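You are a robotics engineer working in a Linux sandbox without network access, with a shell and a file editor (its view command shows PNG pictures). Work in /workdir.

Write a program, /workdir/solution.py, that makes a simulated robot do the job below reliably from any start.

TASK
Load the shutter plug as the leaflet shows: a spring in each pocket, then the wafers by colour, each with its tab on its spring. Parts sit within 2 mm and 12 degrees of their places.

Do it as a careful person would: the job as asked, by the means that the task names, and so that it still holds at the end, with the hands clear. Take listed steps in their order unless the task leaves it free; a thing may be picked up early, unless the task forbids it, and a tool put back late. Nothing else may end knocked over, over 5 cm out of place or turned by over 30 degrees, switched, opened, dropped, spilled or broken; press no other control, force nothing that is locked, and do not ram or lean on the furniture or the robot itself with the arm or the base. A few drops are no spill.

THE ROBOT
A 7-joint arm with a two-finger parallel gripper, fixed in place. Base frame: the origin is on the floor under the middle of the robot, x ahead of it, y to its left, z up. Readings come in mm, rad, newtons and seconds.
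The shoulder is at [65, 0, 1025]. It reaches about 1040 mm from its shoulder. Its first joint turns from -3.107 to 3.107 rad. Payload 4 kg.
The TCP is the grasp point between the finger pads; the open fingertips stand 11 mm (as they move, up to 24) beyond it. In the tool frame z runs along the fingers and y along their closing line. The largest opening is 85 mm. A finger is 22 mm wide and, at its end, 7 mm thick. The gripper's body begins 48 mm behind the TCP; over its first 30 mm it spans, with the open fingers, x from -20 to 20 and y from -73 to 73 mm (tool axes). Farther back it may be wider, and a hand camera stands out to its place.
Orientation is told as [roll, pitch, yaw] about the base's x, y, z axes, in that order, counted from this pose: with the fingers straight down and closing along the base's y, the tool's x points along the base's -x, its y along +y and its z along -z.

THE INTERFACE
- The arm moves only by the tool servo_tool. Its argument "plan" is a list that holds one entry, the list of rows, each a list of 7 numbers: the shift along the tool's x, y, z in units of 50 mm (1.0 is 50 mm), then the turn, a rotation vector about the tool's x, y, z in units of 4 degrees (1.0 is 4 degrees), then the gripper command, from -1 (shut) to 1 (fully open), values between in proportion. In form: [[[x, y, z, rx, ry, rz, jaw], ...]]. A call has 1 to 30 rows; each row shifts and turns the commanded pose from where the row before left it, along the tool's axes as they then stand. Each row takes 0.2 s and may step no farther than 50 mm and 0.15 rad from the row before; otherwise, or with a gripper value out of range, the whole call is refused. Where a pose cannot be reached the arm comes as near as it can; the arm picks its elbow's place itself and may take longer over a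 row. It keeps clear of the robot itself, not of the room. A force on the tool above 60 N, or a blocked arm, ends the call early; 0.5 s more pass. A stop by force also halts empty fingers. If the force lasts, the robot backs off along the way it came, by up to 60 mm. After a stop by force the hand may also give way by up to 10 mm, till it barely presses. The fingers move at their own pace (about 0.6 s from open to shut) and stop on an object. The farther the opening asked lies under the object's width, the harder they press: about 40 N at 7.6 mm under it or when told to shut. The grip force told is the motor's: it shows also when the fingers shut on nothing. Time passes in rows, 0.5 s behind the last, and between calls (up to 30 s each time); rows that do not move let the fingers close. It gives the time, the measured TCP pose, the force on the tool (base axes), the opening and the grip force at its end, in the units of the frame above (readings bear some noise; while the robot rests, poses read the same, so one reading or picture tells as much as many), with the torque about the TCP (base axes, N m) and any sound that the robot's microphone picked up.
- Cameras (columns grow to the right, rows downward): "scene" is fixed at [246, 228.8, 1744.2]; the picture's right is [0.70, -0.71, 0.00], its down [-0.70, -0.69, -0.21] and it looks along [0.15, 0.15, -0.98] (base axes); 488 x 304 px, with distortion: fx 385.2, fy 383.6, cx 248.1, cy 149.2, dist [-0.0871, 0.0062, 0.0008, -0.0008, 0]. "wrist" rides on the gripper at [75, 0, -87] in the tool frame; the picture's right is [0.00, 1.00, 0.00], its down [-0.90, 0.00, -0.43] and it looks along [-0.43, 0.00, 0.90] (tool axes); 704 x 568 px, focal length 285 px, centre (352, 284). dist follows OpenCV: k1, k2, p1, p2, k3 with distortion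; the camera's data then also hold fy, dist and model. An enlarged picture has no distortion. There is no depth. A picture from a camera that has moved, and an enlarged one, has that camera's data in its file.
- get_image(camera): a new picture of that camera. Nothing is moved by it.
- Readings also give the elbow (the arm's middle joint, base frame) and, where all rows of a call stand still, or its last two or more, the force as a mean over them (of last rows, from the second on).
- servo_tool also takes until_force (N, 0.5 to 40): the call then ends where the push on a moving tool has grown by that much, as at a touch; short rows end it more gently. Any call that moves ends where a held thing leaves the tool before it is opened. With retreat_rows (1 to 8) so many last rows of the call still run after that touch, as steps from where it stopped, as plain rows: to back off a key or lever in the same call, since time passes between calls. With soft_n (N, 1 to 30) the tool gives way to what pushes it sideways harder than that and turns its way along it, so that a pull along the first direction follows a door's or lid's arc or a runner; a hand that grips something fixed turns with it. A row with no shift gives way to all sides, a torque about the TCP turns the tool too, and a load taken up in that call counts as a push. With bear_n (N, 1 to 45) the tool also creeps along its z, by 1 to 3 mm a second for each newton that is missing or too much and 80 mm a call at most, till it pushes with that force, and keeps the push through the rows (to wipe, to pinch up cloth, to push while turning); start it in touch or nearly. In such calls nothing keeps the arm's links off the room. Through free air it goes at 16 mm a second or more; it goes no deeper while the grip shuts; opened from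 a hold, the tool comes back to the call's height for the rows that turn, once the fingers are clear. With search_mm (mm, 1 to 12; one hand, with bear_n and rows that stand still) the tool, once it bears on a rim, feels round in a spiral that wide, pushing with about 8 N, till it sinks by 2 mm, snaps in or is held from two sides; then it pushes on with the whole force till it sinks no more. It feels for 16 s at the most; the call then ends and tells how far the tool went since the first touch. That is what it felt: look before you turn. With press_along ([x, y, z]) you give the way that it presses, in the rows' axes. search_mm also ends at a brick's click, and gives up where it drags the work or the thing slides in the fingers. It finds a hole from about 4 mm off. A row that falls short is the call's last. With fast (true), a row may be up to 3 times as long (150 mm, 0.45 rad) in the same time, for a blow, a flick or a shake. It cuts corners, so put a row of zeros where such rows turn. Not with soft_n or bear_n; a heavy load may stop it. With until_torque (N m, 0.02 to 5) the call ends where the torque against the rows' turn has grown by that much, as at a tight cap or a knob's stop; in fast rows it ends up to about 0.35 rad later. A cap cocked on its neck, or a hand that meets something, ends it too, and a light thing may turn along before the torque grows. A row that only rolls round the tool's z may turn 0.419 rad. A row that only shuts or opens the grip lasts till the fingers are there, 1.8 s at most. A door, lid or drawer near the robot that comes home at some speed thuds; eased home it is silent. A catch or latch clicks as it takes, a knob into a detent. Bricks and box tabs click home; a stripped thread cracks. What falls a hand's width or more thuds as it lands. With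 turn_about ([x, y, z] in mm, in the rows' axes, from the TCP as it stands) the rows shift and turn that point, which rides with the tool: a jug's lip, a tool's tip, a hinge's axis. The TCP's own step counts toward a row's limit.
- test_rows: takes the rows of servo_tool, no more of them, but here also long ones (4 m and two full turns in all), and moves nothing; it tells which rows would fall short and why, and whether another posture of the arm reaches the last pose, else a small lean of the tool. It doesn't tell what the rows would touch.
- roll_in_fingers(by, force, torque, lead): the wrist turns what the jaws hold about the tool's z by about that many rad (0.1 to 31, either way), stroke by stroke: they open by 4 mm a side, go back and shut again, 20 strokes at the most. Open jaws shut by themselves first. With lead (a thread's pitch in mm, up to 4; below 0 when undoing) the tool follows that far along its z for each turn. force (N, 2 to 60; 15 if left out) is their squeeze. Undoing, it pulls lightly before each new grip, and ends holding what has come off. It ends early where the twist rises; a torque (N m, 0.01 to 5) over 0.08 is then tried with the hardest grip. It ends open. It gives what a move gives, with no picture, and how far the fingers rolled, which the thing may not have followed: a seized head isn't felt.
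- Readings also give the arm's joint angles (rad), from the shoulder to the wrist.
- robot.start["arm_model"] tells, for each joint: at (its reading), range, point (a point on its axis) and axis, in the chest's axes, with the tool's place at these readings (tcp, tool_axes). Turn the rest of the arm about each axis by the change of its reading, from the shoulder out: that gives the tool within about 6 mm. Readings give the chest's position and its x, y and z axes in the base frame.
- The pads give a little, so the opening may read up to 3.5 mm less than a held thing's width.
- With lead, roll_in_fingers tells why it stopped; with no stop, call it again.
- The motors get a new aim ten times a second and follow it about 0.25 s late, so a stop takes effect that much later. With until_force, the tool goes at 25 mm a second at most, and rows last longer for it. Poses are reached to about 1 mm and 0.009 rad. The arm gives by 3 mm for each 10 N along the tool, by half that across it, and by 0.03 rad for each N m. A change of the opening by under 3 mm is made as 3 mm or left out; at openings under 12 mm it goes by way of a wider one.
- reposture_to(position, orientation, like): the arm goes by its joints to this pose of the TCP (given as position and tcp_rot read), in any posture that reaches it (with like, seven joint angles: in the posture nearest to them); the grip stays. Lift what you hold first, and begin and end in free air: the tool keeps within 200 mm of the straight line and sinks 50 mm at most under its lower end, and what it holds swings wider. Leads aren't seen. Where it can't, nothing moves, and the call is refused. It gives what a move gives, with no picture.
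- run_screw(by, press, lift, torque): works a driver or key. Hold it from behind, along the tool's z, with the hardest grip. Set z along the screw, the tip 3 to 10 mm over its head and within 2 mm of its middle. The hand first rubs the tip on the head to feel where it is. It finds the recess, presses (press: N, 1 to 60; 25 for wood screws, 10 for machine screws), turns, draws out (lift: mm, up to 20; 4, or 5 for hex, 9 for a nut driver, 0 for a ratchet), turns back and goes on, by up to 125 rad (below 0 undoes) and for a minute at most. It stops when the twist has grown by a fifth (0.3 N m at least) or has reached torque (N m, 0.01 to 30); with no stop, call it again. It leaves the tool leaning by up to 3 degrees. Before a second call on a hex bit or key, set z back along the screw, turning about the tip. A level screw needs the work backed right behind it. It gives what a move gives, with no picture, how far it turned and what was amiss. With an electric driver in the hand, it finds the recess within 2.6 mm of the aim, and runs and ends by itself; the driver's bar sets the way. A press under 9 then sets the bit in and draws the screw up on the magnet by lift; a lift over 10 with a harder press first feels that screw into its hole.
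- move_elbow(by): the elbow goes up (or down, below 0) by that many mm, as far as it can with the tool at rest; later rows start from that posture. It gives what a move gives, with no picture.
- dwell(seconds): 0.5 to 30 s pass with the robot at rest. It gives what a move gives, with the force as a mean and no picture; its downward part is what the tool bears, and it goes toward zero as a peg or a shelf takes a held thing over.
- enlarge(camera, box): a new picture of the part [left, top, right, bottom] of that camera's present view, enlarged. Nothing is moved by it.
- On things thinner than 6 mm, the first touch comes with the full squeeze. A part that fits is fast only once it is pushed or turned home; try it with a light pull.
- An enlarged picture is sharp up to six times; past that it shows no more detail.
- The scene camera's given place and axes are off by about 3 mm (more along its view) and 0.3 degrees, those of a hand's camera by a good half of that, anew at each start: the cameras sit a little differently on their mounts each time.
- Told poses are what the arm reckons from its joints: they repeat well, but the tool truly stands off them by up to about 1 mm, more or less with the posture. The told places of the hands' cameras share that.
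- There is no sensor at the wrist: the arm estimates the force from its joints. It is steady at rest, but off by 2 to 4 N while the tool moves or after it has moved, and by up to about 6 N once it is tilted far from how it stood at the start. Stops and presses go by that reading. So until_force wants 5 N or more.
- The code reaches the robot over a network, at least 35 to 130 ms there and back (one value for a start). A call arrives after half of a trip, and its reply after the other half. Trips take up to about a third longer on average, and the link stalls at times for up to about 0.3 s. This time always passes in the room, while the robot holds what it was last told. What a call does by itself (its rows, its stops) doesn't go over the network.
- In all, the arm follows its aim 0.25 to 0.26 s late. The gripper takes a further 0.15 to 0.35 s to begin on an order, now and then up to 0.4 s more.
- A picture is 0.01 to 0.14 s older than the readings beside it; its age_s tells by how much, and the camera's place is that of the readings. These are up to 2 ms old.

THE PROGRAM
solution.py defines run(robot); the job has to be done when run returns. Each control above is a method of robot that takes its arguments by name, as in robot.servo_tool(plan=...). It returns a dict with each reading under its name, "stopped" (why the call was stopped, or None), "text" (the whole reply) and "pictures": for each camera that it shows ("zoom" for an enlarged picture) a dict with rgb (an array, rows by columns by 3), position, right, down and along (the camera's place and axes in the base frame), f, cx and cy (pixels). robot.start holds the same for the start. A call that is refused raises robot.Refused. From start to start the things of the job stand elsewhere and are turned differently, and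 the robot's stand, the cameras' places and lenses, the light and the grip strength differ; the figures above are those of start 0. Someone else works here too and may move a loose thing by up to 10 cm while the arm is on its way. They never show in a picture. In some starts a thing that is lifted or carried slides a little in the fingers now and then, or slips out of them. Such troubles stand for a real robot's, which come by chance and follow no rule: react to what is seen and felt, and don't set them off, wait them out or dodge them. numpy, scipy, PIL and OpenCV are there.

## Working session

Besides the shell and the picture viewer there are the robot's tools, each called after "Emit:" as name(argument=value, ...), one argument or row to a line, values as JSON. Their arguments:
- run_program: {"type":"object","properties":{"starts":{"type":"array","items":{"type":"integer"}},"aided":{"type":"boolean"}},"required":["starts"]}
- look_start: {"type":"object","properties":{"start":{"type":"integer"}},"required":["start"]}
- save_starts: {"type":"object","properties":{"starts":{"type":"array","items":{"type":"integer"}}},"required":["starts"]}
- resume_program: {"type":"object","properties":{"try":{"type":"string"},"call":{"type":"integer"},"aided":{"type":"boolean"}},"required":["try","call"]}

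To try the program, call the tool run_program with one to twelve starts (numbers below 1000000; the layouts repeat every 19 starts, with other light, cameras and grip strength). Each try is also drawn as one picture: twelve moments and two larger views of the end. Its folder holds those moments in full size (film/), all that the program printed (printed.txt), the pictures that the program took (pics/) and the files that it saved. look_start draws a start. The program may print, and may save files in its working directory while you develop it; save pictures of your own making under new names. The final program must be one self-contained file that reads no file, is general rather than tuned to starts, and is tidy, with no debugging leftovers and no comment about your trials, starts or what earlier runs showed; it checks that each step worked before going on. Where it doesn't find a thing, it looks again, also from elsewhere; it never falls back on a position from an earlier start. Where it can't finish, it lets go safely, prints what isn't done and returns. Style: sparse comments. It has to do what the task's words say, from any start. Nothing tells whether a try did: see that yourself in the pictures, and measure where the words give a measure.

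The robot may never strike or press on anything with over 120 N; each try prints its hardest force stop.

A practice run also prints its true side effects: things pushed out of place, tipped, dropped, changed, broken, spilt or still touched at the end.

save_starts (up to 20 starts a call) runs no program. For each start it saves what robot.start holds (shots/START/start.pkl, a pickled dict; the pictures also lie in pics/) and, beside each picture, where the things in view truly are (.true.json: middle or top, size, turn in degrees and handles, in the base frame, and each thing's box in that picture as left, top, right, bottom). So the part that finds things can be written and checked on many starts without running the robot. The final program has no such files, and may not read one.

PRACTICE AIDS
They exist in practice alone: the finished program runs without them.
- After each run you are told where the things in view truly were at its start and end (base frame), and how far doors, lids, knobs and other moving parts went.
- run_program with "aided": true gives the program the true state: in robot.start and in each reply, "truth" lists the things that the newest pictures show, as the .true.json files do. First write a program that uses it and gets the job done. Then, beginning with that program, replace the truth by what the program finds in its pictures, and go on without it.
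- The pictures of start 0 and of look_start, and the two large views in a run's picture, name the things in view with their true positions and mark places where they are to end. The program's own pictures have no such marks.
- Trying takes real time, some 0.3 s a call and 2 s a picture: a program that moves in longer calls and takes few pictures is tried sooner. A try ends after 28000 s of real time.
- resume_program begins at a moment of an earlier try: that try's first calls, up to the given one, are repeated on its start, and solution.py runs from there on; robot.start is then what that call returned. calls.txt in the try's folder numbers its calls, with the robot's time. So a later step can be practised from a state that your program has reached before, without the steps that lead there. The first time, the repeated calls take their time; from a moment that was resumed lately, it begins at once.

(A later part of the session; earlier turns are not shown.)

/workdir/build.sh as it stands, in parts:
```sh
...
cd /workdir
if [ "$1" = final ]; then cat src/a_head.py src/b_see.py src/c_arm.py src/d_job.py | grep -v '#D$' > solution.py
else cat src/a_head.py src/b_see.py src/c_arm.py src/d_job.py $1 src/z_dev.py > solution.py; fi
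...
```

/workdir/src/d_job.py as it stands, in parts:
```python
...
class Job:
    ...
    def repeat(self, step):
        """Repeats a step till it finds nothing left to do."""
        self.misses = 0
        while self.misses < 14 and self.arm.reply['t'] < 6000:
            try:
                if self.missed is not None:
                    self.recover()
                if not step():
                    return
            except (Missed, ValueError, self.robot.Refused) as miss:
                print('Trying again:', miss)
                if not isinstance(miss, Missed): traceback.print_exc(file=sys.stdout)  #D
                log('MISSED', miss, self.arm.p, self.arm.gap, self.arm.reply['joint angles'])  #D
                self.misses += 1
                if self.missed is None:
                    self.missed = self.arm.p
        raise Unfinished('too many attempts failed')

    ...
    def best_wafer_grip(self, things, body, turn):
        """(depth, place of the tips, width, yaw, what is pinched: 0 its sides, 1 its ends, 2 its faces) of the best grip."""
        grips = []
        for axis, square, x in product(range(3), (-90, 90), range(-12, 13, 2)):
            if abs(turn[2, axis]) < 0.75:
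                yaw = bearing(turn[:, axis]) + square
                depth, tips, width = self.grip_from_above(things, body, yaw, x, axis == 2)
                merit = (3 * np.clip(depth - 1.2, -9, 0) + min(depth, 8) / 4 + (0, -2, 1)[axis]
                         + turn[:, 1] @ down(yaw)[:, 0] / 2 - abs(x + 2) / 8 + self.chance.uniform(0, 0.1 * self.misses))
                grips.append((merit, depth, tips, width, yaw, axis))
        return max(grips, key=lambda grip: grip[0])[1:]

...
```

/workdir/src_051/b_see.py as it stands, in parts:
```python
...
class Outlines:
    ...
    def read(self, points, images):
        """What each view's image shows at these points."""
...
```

Emit:
resume_program(
  try="051_start148",
  call=342,
)

```text
start 148: the program ran to its end; ended at 1208 s after 514 calls; force stops 0; side effects: none; picture: runs/052_start148/film.png
truly, at the start (base frame, mm): copper wafer middle [494.0, 129.0, 763.0], turned -31.0 degrees; brass wafer middle [398.0, 187.0, 763.0], turned -31.0 degrees; wafer spring middle [337.0, 493.0, 746.0], turned 49.0 degrees; steel wafer middle [446.0, 158.0, 763.0], turned -31.0 degrees; wafer spring middle [309.0, 411.0, 746.0], turned 70.0 degrees; wafer spring middle [301.0, 387.0, 746.0], turned -99.0 degrees; copper wafer middle [470.0, 144.0, 763.0], turned -31.0 degrees; brass wafer middle [374.0, 202.0, 763.0], turned -31.0 degrees; wafer holder middle [433.0, 164.0, 749.0], turned -31.0 degrees; shutter plug middle [460.0, 354.0, 776.0], turned -45.0 degrees; leaflet middle [551.0, 513.0, 873.0], turned -48.0 degrees; spring holder middle [318.0, 453.0, 750.0], turned -45.0 degrees
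truly, at the end (base frame, mm): wafer spring middle [448.0, 355.0, 778.0], turned -104.0 degrees; copper wafer middle [493.0, 129.0, 763.0], turned -31.0 degrees; wafer spring middle [457.0, 346.0, 778.0], turned -164.0 degrees; steel wafer middle [446.0, 158.0, 763.0], turned -31.0 degrees; wafer spring middle [466.0, 337.0, 778.0], turned 29.0 degrees; copper wafer middle [453.0, 292.0, 741.0], turned -77.0 degrees; shutter plug middle [460.0, 353.0, 776.0], turned -45.0 degrees; wafer holder middle [433.0, 164.0, 749.0], turned -31.0 degrees; leaflet middle [551.0, 513.0, 873.0], turned -48.0 degrees; spring holder middle [318.0, 453.0, 750.0], turned -45.0 degrees
```

```bash
cd /workdir && grep -E 'RESULT|^pose|Trace|Error' runs/052_start148/log.txt | cut -c1-200; python3 - <<'E'
import cv2, glob, numpy as np
d='/workdir/runs/052_start148/'
fs=sorted(glob.glob(d+'v*_gripped.png')+glob.glob(d+'v*_lifted.png'))[:16]
ims=[cv2.putText(cv2.resize(cv2.imread(f),(470,379)),f[-16:],(5,20),0,0.7,(0,0,255),2) for f in fs]
while len(ims)%4: ims.append(ims[0]*0)
cv2.imwrite('/workdir/m.png', np.vstack([np.hstack(ims[k:k+4]) for k in range(0,len(ims),4)]))
E
```

```text
pose [ 15.07 -44.16   1.31] [0.05 0.02 1.  ] 0.9695895621217808 966 copper
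RESULT 3.5 0 ok 19.2 1.6 [1.4, -2.1, 5.2] -6.212311286474346
pose [ 14.78 -44.3    1.1 ] [0.04 0.02 1.  ] 0.9630811970415293 968 copper
RESULT 3.5 2 ok 18.8 2.7 [0.9, -4.4, 10.2] -6.533624717204475
pose [ 12.85 -45.15   1.05] [ 0.04 -0.01  1.  ] 0.9652111399477699 987 copper
RESULT 7 0 ok 15.6 1.0 [0.1, -3.4, 8.6] -6.6669814587750125
pose [ 11.98 -45.5    1.26] [0.05 0.   1.  ] 0.9620999957348629 965 copper
RESULT 7 2 ok 14.4 0.0 [-0.7, 1.3, 1.7] -6.449706721844677
pose [ 13.64 -45.45   1.41] [0.04 0.01 1.  ] 0.9675915358800046 1058 copper
RESULT 12 0 ok 10.0 2.1 [0.5, -4.0, 8.1] -6.320406558180366
pose [ 11.45 -45.7    1.12] [0.05 0.02 1.  ] 0.9632236731777766 1021 copper
RESULT 12 2 ok 9.2 0.0 [0.3, 2.0, 0.4] -6.370093785249196
pose [  9.43 -45.69   1.26] [0.05 0.01 1.  ] 0.9682817046413564 1017 copper
RESULT 3.5 0 ok 18.4 1.0 [-1.3, 1.5, 3.8] 1.6579753292363648
pose [  8.76 -45.44   1.37] [0.04 0.01 1.  ] 0.9643221456800651 1008 copper
RESULT 3.5 2 ok 18.8 1.8 [0.4, 0.6, 6.9] 1.6215820176211082
pose [  8.13 -46.05   1.02] [0.04 0.02 1.  ] 0.956555926428682 928 copper
RESULT 7 0 lost in lift 14.8 1.8 [-1.3, 1.1, 8.8] 1.4536633628573554 stopped in row 5: the held thi
pose [ 11.02 -46.7    1.1 ] [0.06 0.01 1.  ] 0.9675354585752067 991 copper
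RESULT 7 2 lost in lift 21.2 21.3 [-0.8, 0.3, 8.7] 1.5484426740165418 stopped in row 4: the held thi
pose [ 12.4  -46.79   1.57] [0.06 0.02 1.  ] 0.9666577684577163 1053 copper
RESULT 12 0 lost in lift 10.8 5.1 [-1.0, 3.3, 8.9] 1.9266087330278197 stopped in row 5: the held thi
pose [ 17.26 -46.97   0.89] [0.05 0.02 1.  ] 0.9611471252951993 908 copper
RESULT 12 2 lost in lift 11.6 5.1 [-1.7, 2.8, 12.4] 1.3958187081483402 stopped in row 5: the held thi
pose [ 21.63 -47.74   1.29] [0.07 0.01 1.  ] 0.9630505645226479 1031 copper
RESULT 3.5 0 lost in lift 21.2 9.5 [1.0, 1.1, 2.1] 0.3587197897383021 stopped in row 5: the held thi
pose [ 22.71 -48.45   1.22] [0.06 0.03 1.  ] 0.969642194878032 1003 copper
RESULT 3.5 2 lost in lift 21.2 9.7 [-0.1, 0.9, 6.5] 1.7757007953711081 stopped in row 5: the held thi
pose [ 22.72 -49.16   1.54] [ 0.07 -0.04  1.  ] 0.9581652328017307 1019 copper
RESULT 7 0 lost in lift 15.6 5.3 [-1.1, 2.4, 5.9] 2.2657882087166854 stopped in row 5: the held thi
pose [ 25.9  -49.23   1.08] [0.06 0.02 1.  ] 0.9611329603355345 956 copper
RESULT 7 2 lost in lift 16.4 7.1 [-2.1, 2.9, 8.5] 1.5472121559567995 stopped in row 5: the held thi
pose [ 29.68 -49.98   1.47] [0.07 0.02 1.  ] 0.9681616056844548 1088 copper
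RESULT 12 0 lost in lift 11.6 4.1 [-3.3, 1.9, 9.5] 1.957444515365296 stopped in row 5: the held thi
pose [ 34.85 -50.37   1.31] [0.06 0.01 1.  ] 0.9631297611151002 1020 copper
RESULT 12 2 lost in lift 13.2 16.1 [-2.6, 0.3, 14.6] 1.713583721712098 stopped in row 5: the held thi
```

View /workdir/m.png

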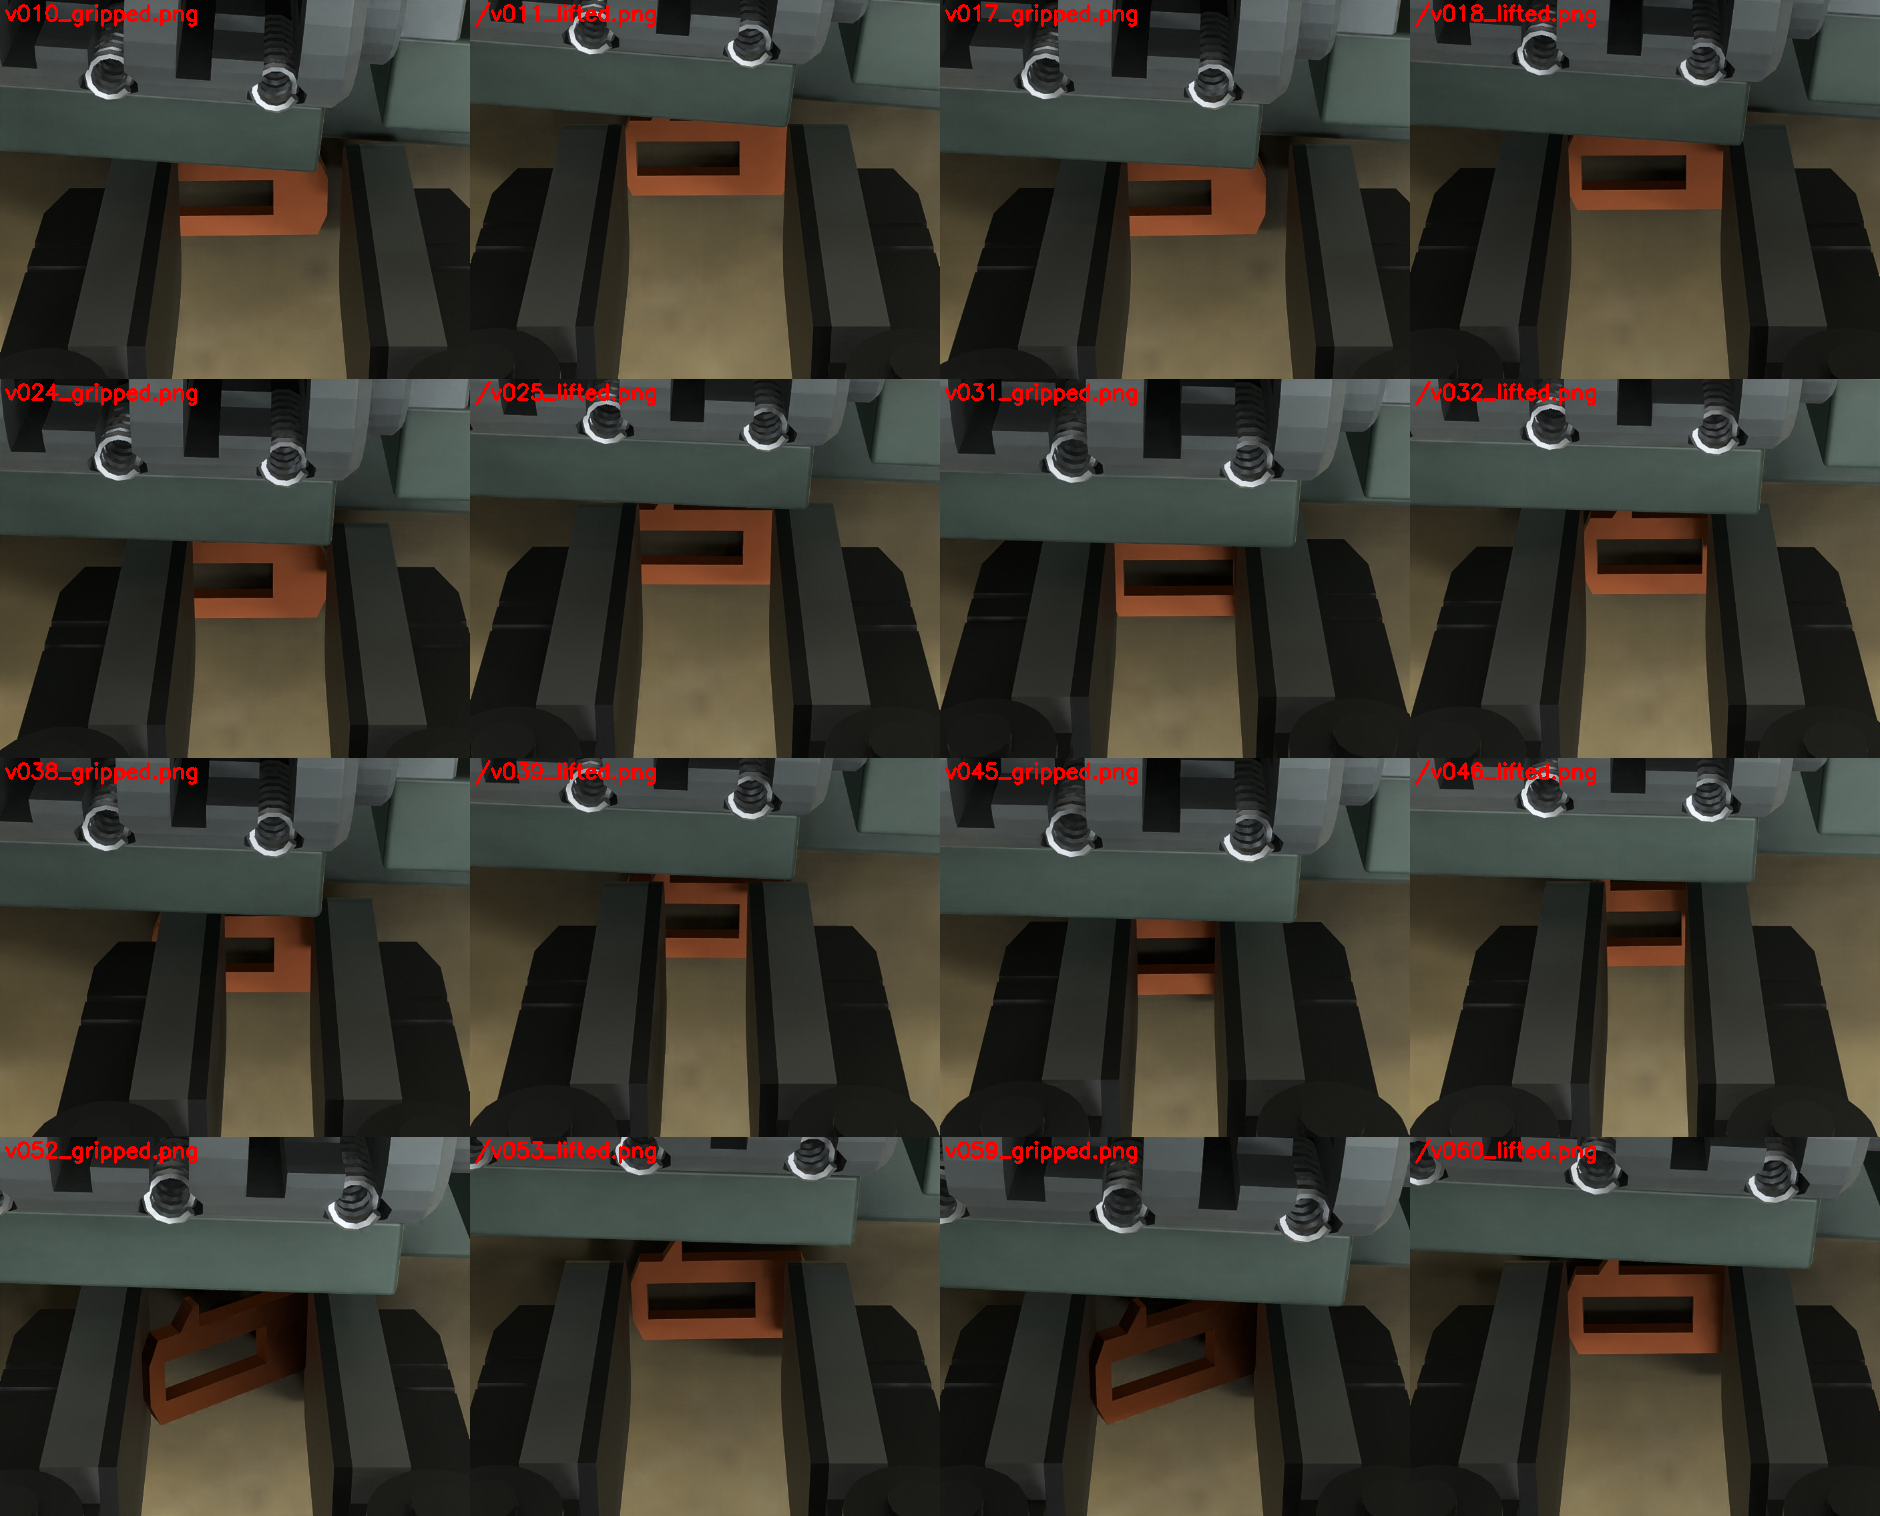

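```bash
cd /workdir && for f in runs/0*/log.txt; do if grep -q '^drag' $f; then echo == $f; grep -E '^pose|^drag|MISSED' $f | grep -B1 -A2 '^drag' | cut -c1-130 | head -24; fi; done | tail -90; echo; for f in runs/0[3-5]*/log.txt; do grep -E '^shift|^flat held|MISSED' $f | awk -v f=$f '/^shift/{p=$NF; d=$2; getline; g=$3; h=$1; getline n; print f, "pinch", p, "depth", substr(d,1,4), h, g, substr(n,1,40)}' ; done | grep 'pinch 1' | grep -v 051_start148
```

```text
== runs/035_start5/log.txt
pose [ -0.51 -42.76   1.42] [-0.06 -0.03  1.  ] 0.9708845607221479 850 brass
drag [ 0.04 -1.    0.  ] [-5.02 -5.1  -3.36]
pose [-55.84 -85.55   1.58] [-0.08 -0.03  1.  ] 0.9721121620148055 1007 brass
pose [   1.29 -151.73   11.29] [0.   1.   0.02] 0.9990105604777714 526 brass
== runs/035_start9/log.txt
pose [  7.24 -41.86   1.63] [-0.07 -0.04 -1.  ] 0.9653886980978474 807 brass
drag [-0.05 -1.    0.  ] [-5.54 -4.74 -1.79]
pose [  6.6  -58.79   1.62] [-0.1   0.03 -1.  ] 0.9698367620460806 947 brass
== runs/036_start104/log.txt
pose [ 42.48 -25.33  11.3 ] [0.43 0.   0.9 ] 0.8612821753093155 1322 copper
drag [0.52 0.86 0.  ] [17.13  3.88 16.57]
pose [ 42.39 -25.12  11.81] [0.44 0.03 0.9 ] 0.8847980512576357 455 copper
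drag [0.32 0.95 0.  ] [16.38  7.25 20.16]
pose [ 42.36 -25.33  11.01] [0.43 0.   0.9 ] 0.898876670557034 513 copper
drag [-0.19  0.98  0.  ] [10.95 14.62 26.52]
pose [ 42.62 -25.57  11.  ] [0.4  0.06 0.91] 0.9023223855506887 706 copper
MISSED stopped in row 2: the force on the tool passed its limit at 60 N (the readings are from after the stop); the commanded pose
pose [ 42.42 -25.33  10.92] [ 0.43 -0.02  0.9 ] 0.8597789990780541 1333 copper
drag [0.95 0.32 0.  ] [ 7.08 -3.48 -1.55]
pose [ 60.22 -22.75   5.6 ] [-0.53  0.19  0.83] 0.9815069688341881 1286 copper
drag [0.93 0.38 0.  ] [ 7.7  -3.07 -2.4 ]
pose [ 63.59 -22.     1.87] [-0.08  0.05  1.  ] 0.9665397734779332 756 copper
drag [ 0.97 -0.23  0.  ] [ 4.37 -6.54 -1.97]
pose [ 78.74 -24.85   1.5 ] [-0.04  0.03  1.  ] 0.9662834175122164 856 copper
MISSED stopped in row 7: the held thing left the tool; the commanded pose is now the measured one [510.5 422.2 840.9] 15.3 [0.792,
== runs/036_start110/log.txt
pose [ 174.44 -138.25   20.52] [ 0.1  -0.03 -0.99] 0.9850423718678553 3587 copper
drag [-0.85  0.52  0.  ] [-1.48  8.38 -1.55]
pose [ 157.68 -128.81   20.42] [ 0.04 -0.01 -1.  ] 0.9817314512858017 4236 copper
drag [-0.36 -0.93  0.  ] [-6.79 -3.11 -0.74]
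pose [ 152.54 -143.74   20.56] [-0.05  0.04  1.  ] 0.9730292520113424 3616 copper
drag [ 0.07 -1.    0.  ] [-4.53 -5.74 -1.69]
pose [ 154.12 -164.96   18.11] [ 0.04 -0.01 -1.  ] 0.976014166155536 3175 copper
drag [0.79 0.61 0.  ] [ 8.8  -0.91  1.5 ]
pose [ 168.63 -153.49   20.86] [0.   0.04 1.  ] 0.9765503904224467 4705 copper
drag [ 0.69 -0.73  0.  ] [ 0.31 -7.86 -1.46]
pose [ 181.32 -165.57   20.37] [ 0.03 -0.   -1.  ] 0.9845940924224507 3010 copper
drag [0.41 0.91 0.  ] [17.19  6.49  7.75]
pose [ 191.86 -156.65   19.83] [ 0.05 -0.1  -0.99] 0.9919067112050036 3045 copper
drag [0.24 0.97 0.  ] [15.56  9.83  7.63]
pose [ 192.14 -157.     19.98] [ 0.04  0.01 -1.  ] 0.9855795120198844 2266 copper
drag [-0.95  0.3   0.  ] [-2.71  7.48 -0.42]
pose [ 174.19 -150.6    19.95] [ 0.    0.03 -1.  ] 0.9816516824399678 2925 copper
drag [-0.53  0.85  0.  ] [ 2.19  8.71 -0.65]
pose [ 165.43 -134.52   20.52] [-0.04  0.05 -1.  ] 0.9845471044431586 3007 copper
drag [0.78 0.63 0.  ] [18.37 -2.1  12.82]
MISSED the wafer does not stand up [520.  139.  813.4] 0.0 [0.044, 0.724, -0.393, 1.696, 0.368, 0.792, 2.426]
pose [ 165.37 -134.35   20.25] [-0.02  0.05 -1.  ] 0.9849011613669391 707 copper
drag [-0.72  0.69  0.  ] [ 0.36  8.12 -1.08]
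pose [ 154.15 -122.93   20.29] [-0.07  0.13 -0.99] 0.9751486516392915 4029 copper
== runs/039_start107/log.txt
pose [  0.12 -11.17  21.72] [-0.22 -0.    0.98] 0.7633541080167519 1647 steel
drag 0.05849171174793207 45 0 [-0.01 -1.    0.  ]
MISSED the fingers have no room at the wafer [ 461.8  283.9 1043.9] 13.9 [0.658, 0.442, 0.075, 1.295, -0.031, 1.401, 0.209]
pose [ -0.53 -11.45  23.14] [ 0.19 -0.   -0.98] 0.7688425020063102 1516 steel
drag 0.05948900312198719 225 0 [-0.01 -1.    0.  ]
MISSED the fingers have no room at the wafer [ 462.3  283.9 1043.7] 13.9 [0.668, 0.445, 0.091, 1.29, -0.038, 1.407, 0.215]
pose [ -0.53 -11.71  22.25] [ 0.15 -0.19 -0.97] 0.764233064433775 1657 steel
drag 0.09738393019416833 330 0 [ 0.25 -0.97  0.  ]
MISSED the fingers have no room at the wafer [ 462.4  283.9 1043.7] 13.9 [0.7, 0.449, 0.143, 1.286, -0.061, 1.414, 0.234]
pose [  0.05 -11.83  22.26] [ 0.21  0.02 -0.98] 0.7648273194082231 1627 steel
drag 0.5929804323207677 90 0 [ 0.7  -0.71  0.  ]
MISSED the fingers have no room at the wafer [ 462.   283.7 1043.8] 13.9 [0.696, 0.445, 0.134, 1.29, -0.058, 1.408, 0.223]
pose [  0.24 -11.7   21.54] [ 0.21 -0.12 -0.97] 0.7581738696585356 1558 steel
drag 0.5112400142864043 180 0 [ 0.7  -0.71  0.  ]
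MISSED the fingers have no room at the wafer [ 462.   283.9 1043.7] 13.9 [0.712, 0.445, 0.164, 1.293, -0.072, 1.407, 0.237]
pose [ -0.51 -11.43  22.2 ] [ 0.16 -0.18 -0.97] 0.7645958413318602 1498 steel
drag 0.5923337880842178 270 0 [-0.71 -0.7   0.  ]
MISSED the fingers have no room at the wafer [ 461.9  284.2 1044. ] 13.9 [0.705, 0.447, 0.152, 1.288, -0.066, 1.414, 0.234]
pose [ -0.74 -10.89  22.55] [-0.21  0.03  0.98] 0.7716951759063932 1465 steel
drag 0.013278218442327447 135 0 [-0.01 -1.    0.  ]
MISSED the fingers have no room at the wafer [ 462.2  284.2 1044.3] 13.9 [0.728, 0.447, 0.185, 1.29, -0.077, 1.412, 0.243]
pose [ -0.04 -11.5   22.11] [-0.18  0.01  0.98] 0.7735258405303169 1517 steel
drag 0.2812681288105177 0 0 [-0.71 -0.7   0.  ]
MISSED the fingers have no room at the wafer [ 462.1  283.4 1043.7] 13.9 [0.735, 0.447, 0.204, 1.292, -0.091, 1.412, 0.257]
== runs/039_start113/log.txt
pose [ -0.59 -11.17  22.19] [0.23 0.04 0.97] 0.7465369927236766 1459 steel
drag 0.3972202986807688 180 0 [-0.71 -0.7   0.  ]
MISSED the fingers have no room at the wafer [ 391.   429.2 1044.4] 13.9 [1.143, 0.585, 0.452, 1.094, -0.243, 1.506, 0.045]
pose [  2.69 -16.17  17.78] [ 0.92 -0.21 -0.32] 0.702470849598601 1399 steel
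--
pose [  3.59 -13.12  11.81] [-0.87  0.13 -0.47] 0.7969997394112289 178 steel
drag 0.5133429652584817 0 0 [-0.71 -0.7   0.  ]
MISSED the fingers have no room at the wafer [ 391.7  428.6 1044.8] 13.9 [1.196, 0.607, 0.578, 1.086, -0.318, 1.536, 0.101]
pose [ 20.84 -29.25  10.3 ] [-0.19 -0.07 -0.98] 0.8635462977569278 798 steel
== runs/043_start130/log.txt
dragged [-16.24   2.15   4.9 ] [-2.2, -1.7, 5.3]
== runs/044_start130/log.txt
dragged [-16.65   2.08   4.8 ] [-2.1, 0.3, 6.0]

runs/032_start1/log.txt pinch 18.93505817069999 depth 1.34 flat 16.3 shift 1.8599108636331039 [-11.38  -3.83 
runs/032_start1/log.txt pinch 19.390375662237787 depth 1.86 flat 18.1 MISSED stopped in row 4: the held thing 
runs/032_start1/log.txt pinch 18.665111047490967 depth 1.91 flat 18.1 MISSED stopped in row 4: the held thing 
runs/032_start1/log.txt pinch 17.73211186562422 depth 2.15 flat 15.9 MISSED the fingers do not hold the wafer
runs/032_start1/log.txt pinch 17.668232552221326 depth 2.13 flat 17.0 MISSED the fingers do not hold the wafer
runs/032_start1/log.txt pinch 17.862557167270793 depth 1.62 flat 18.1 MISSED stopped in row 4: the held thing 
runs/032_start1/log.txt pinch 19.10731200115096 depth 1.31 flat 16.6 MISSED the fingers do not hold the wafer
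runs/032_start1/log.txt pinch 19.32769853130054 depth 1.51 flat 17.0 MISSED the fingers do not hold the wafer
runs/032_start14/log.txt pinch 128.0790409450656 depth 2.32 flat 13.9 MISSED stopped in row 7: the held thing 
runs/032_start5/log.txt pinch 133.85326211207075 depth 1.96 flat 14.0 MISSED dropped on purpose [594.7 368.  8
runs/032_start5/log.txt pinch 15.047701618052784 depth 1.99 flat 14.0 MISSED stopped in row 7: the held thing 
runs/032_start9/log.txt pinch 139.0290687122126 depth 12.0 flat 2.0 shift 12.0 [ 0.01  0.01 -1.1 ] 2.5500788
runs/032_start9/log.txt pinch 139.0231725681408 depth 12.0 flat 2.0 shift 12.0 [-2.96  2.69 -1.1 ] 2.7132262
runs/038_start5/log.txt pinch 1 depth 2.08 flat 9.2 MISSED the fingers do not hold the wafer
runs/038_start5/log.txt pinch 1 depth 2.81 flat 8.4 MISSED the fingers do not hold the wafer
runs/038_start5/log.txt pinch 1 depth 1.82 flat 9.2 MISSED the fingers do not hold the wafer
runs/038_start5/log.txt pinch 1 depth 2.44 flat 9.2 MISSED the fingers do not hold the wafer
runs/038_start5/log.txt pinch 1 depth 2.23 flat 8.9 MISSED the fingers do not hold the wafer
runs/038_start5/log.txt pinch 1 depth 1.89 flat 9.2 MISSED the fingers do not hold the wafer
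runs/038_start5/log.txt pinch 1 depth 1.81 MISSED in shift 1.7887249914714403 [-8.05  8.9  -1
runs/038_start5/log.txt pinch 1 depth 1.96 flat 11.9 MISSED stopped in row 3: the held thing 
runs/039_start113/log.txt pinch 1 depth 3.98 flat 13.9 shift 2.225055651530738 [ 4.19 -4.41 -1.
runs/039_start114/log.txt pinch 1 depth 2.03 flat 6.8 MISSED the fingers do not hold the wafer
```

```bash
cd /workdir && python3 - <<'E'
p='src/d_job.py'; s=open(p).read()
old='''                merit = (3 * np.clip(depth - 1.2, -9, 0) + min(depth, 8) / 4 + (0, -2, 1)[axis]
'''
new='''                # The narrow ends slip from under the fingertips unless these reach well past them.
                depth -= 2.5 * (axis == 1)
                merit = (3 * np.clip(depth - 1.2, -9, 0) + min(depth, 8) / 4 + (0, -2, 1)[axis]
'''
assert old in s
s=s.replace(old,new)
s=s.replace("while self.misses < 14 and","while self.misses < 20 and")
open(p,'w').write(s)
E
./build.sh; grep -E "MISSED|astray" -B3 -A3 runs/051_start151/log.txt | head -30; head -8 runs/051_start151/calls.txt
```

```text
1764 solution.py
astray [  28.5  390.5 1090.5] [ 447.26  519.49 1040.  ] [1.606, 0.194, -0.054, 1.497, 0.012, 1.452, 1.255] [0.2, 0.0, -0.2]
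Trying again: the arm did not get there
MISSED the arm did not get there [  28.5  390.5 1090.5] 0.0 [1.606, 0.194, -0.054, 1.497, 0.012, 1.452, 1.255]
      [v001_missed t=4.9]
mount [ 78.14   1.23 -90.85] 0.9764705882352941
      [v002_find_plug t=12.2]
--
held [ 7.74 -0.   30.69] 4.1
   STOP 186.9 stopped in row 3: the held thing left the tool; the commanded pose is now the measured one [228.9, 634.4, 787.0] 0.0
Trying again: stopped in row 3: the held thing left the tool; the commanded pose is now the measured one
MISSED stopped in row 3: the held thing left the tool; the commanded pose is now the measured one [228.9 634.4 787. ] 0.0 [1.436, 1.082, 0.333, 0.932, -0.318, 1.169, 1.208]
   STOP 186.9 stopped in row 3: the held thing left the tool; the commanded pose is now the measured one [228.9, 634.4, 787.0] 0.0
      [v021_missed t=188.4]
      [v022_tile t=192.5]
--
held [ 5.09 -0.   29.81] 4.1
   STOP 314.2 stopped in row 11: the held thing left the tool; the commanded pose is now the measured one [384.3, 412.5, 870.9] 0.0
Trying again: stopped in row 11: the held thing left the tool; the commanded pose is now the measured one
MISSED stopped in row 11: the held thing left the tool; the commanded pose is now the measured one [384.3 412.5 870.9] 0.0 [1.051, 0.606, 0.326, 1.662, -0.417, 0.806, 0.998]
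   STOP 314.2 stopped in row 11: the held thing left the tool; the commanded pose is now the measured one [384.3, 412.5, 870.9] 0.0
      [v034_missed t=315.8]
      [v035_tile t=318.4]
1 0.1 s get_image
2 0.1 s get_image
3 1.1 s servo_tool
4 2.7 s servo_tool
5 4.9 s servo_tool
6 5.0 s enlarge
7 5.0 s get_image
8 9.5 s servo_tool
```

Emit:
resume_program(
  try="051_start148",
  call=342,
)

```text
start 148: the program ran to its end; ended at 1154 s after 419 calls; force stops 0; side effects: none; picture: runs/053_start148/film.png
truly, at the start (base frame, mm): copper wafer middle [494.0, 129.0, 763.0], turned -31.0 degrees; brass wafer middle [398.0, 187.0, 763.0], turned -31.0 degrees; wafer spring middle [337.0, 493.0, 746.0], turned 49.0 degrees; steel wafer middle [446.0, 158.0, 763.0], turned -31.0 degrees; wafer spring middle [309.0, 411.0, 746.0], turned 70.0 degrees; wafer spring middle [301.0, 387.0, 746.0], turned -99.0 degrees; copper wafer middle [470.0, 144.0, 763.0], turned -31.0 degrees; brass wafer middle [374.0, 202.0, 763.0], turned -31.0 degrees; wafer holder middle [433.0, 164.0, 749.0], turned -31.0 degrees; shutter plug middle [460.0, 354.0, 776.0], turned -45.0 degrees; leaflet middle [551.0, 513.0, 873.0], turned -48.0 degrees; spring holder middle [318.0, 453.0, 750.0], turned -45.0 degrees
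truly, at the end (base frame, mm): wafer spring middle [447.0, 355.0, 778.0], turned -103.0 degrees; copper wafer middle [449.0, 366.0, 778.0], turned -45.0 degrees; wafer spring middle [456.0, 346.0, 778.0], turned -164.0 degrees; brass wafer middle [470.0, 342.0, 782.0], turned 135.0 degrees; wafer spring middle [453.0, 371.0, 778.0], turned 44.0 degrees; steel wafer middle [460.0, 351.0, 778.0], turned 135.0 degrees; wafer spring middle [465.0, 337.0, 778.0], turned 28.0 degrees; steel wafer middle [458.0, 357.0, 778.0], turned -45.0 degrees; wafer spring middle [462.0, 362.0, 778.0], turned -88.0 degrees; copper wafer middle [467.0, 348.0, 778.0], turned -43.0 degrees; wafer spring middle [472.0, 353.0, 778.0], turned 166.0 degrees; brass wafer middle [451.0, 360.0, 778.0], turned 135.0 degrees; shutter plug middle [459.0, 354.0, 776.0], turned -45.0 degrees; leaflet middle [551.0, 513.0, 873.0], turned -48.0 degrees; spring holder middle [318.0, 453.0, 750.0], turned -45.0 degrees; wafer holder middle [433.0, 164.0, 749.0], turned -32.0 degrees
```

```bash
cd /workdir && grep -vE '^(spot|follow|stray|touch)' runs/053_start148/log.txt | tail -48 | cut -c1-200;  grep -E '^(pose|shift|drag|flat|MISSED|regrip)' runs/053_start148/log.txt | cut -c1-150; python3 - <<'E'
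import cv2, glob, numpy as np
d='/workdir/runs/053_start148/'
fs=sorted(glob.glob(d+'v*.png'))[-6:]
ims=[cv2.putText(cv2.imread(f),f[-16:],(5,20),0,0.7,(0,0,255),2) for f in fs]
cv2.imwrite('/workdir/m.png', np.vstack([np.hstack(ims[k:k+3]) for k in range(0,len(ims),3)]))
E
```

```text
      [v074_slots t=1083.2]
slid -0.10000000000000142 [-0.11  0.15  0.  ] 0.8979591836734694
slot 0 1.339856 1.445821
slot 1 1.4313667 1.1318399
slot 2 1.3332915 1.2948773
slot 3 1.3377335 1.2123543
slot 4 1.6377572 1.4310353
slot 5 0.17698458 0.5089303
tabs [('copper', True), ('brass', True), ('steel', True), ('steel', True), ('copper', True), None]
pockets [0.01] [0.33] [0.43]
      [v075_wafer t=1085.3]
wafer 1 (array([397.27, 186.53, 774.13]), -31.901977354409322, 1, 'brass')
      [v076_pre t=1092.2]
side [-0.11 -0.12  0.  ] 0.8452380952380952
lower 7 -0.0 [399.8 190.3 795.3] [0.7, 0.8, 0.5]
lower 6 0.3 [399.9 189.7 789.6] [0.2, 2.1, -1.5]
held [ 3.97  0.   37.47] 2.0
      [v077_wheld t=1114.0]
slot 5 0 0 [16.65 -0.6  17.31]
lower 3.0 0.2 [467.7 339.1 828.1] [0.2, 0.3, 0.2]
lower 3.0 0.4 [467.5 339.2 825.3] [0.2, 0.0, 0.4]
lower 3.0 0.2 [467.6 339.1 822.1] [-0.1, 0.2, 0.7]
lower 4.0 -0.2 [466.9 339.3 817.7] [0.4, 0.1, 0.2]
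lower 3.0 -0.4 [466.8 339.5 814.5] [0.2, 0.5, -0.4]
release [15.73 -0.81  0.91] 1.3649516079271962
      [v078_wrel t=1130.5]
      [v079_wcheck t=1134.3]
lower 3 -0.5 [467.7 339.6 827.9] [0.4, 1.2, -1.5]
lower 3 -0.6 [467.5 339.  824.8] [0.5, 1.4, -0.6]
lower 3 -0.6 [467.6 338.9 821.8] [1.7, 2.0, -1.0]
lower 3 -0.6 [467.  339.5 818.8] [0.5, 2.6, -1.3]
lower 3 -0.5 [467.4 339.2 815.9] [-0.1, 1.3, -1.4]
lower 3 -0.5 [467.4 339.3 812.9] [0.1, 0.6, 0.2]
pressed -0.23504839207282657
      [v080_slots t=1146.5]
slid -3.552713678800501e-15 [-0.11 -0.04 -0.  ] 0.8271604938271605
slot 0 1.3707631 1.4114789
slot 1 1.4061155 1.1460844
slot 2 1.3030449 1.2767494
slot 3 1.3205311 1.2212954
slot 4 1.5869683 1.393383
slot 5 1.6509047 1.7126057
tabs [('copper', True), ('brass', True), ('steel', True), ('steel', True), ('copper', True), ('brass', True)]
pockets [] [] []
      [v081_end t=1150.1]
Done: six springs and six wafers are in.
      [v082_missed t=1151.8]
real time 404.9248139858246
pose [ 15.06 -44.11   1.42] [0.05 0.01 1.  ] 0.9679753306160301 859 copper
shift -0.8543528447878543 [-2.4  -3.21 -1.34] 22.000457198512912 50.74897718192352 1
drag 2.5 315 0 [-0. -1.  0.]
pose [ 14.75 -61.15   1.04] [0.05 0.01 1.  ] 0.9695828133861545 964 copper
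shift 1.8507649799113324 [-0.92  2.04 -1.06] 14.180919746502628 -39.03329817173778 0
flat held 14.0 [ 0.56 -0.22  0.16] tilt 89.45689971741348 -1.4201914200487122
regrip [-1.05 -0.1   0.05] 14.0
pose [  -0.79 -101.88   11.34] [-0.01  1.   -0.01] 0.9812894308042647 438 copper
shift 12.0 [ 1.43  1.4  -1.15] 2.1826603522631 224.40643032019628 2
flat held 2.0 [ 0.15 -0.04 -4.3 ] tilt -0.5192357463431404 -3.0607497007161917
pose [  -0.58 -104.69   11.02] [0.03 1.   0.03] 0.9962241619564013 531 copper
```

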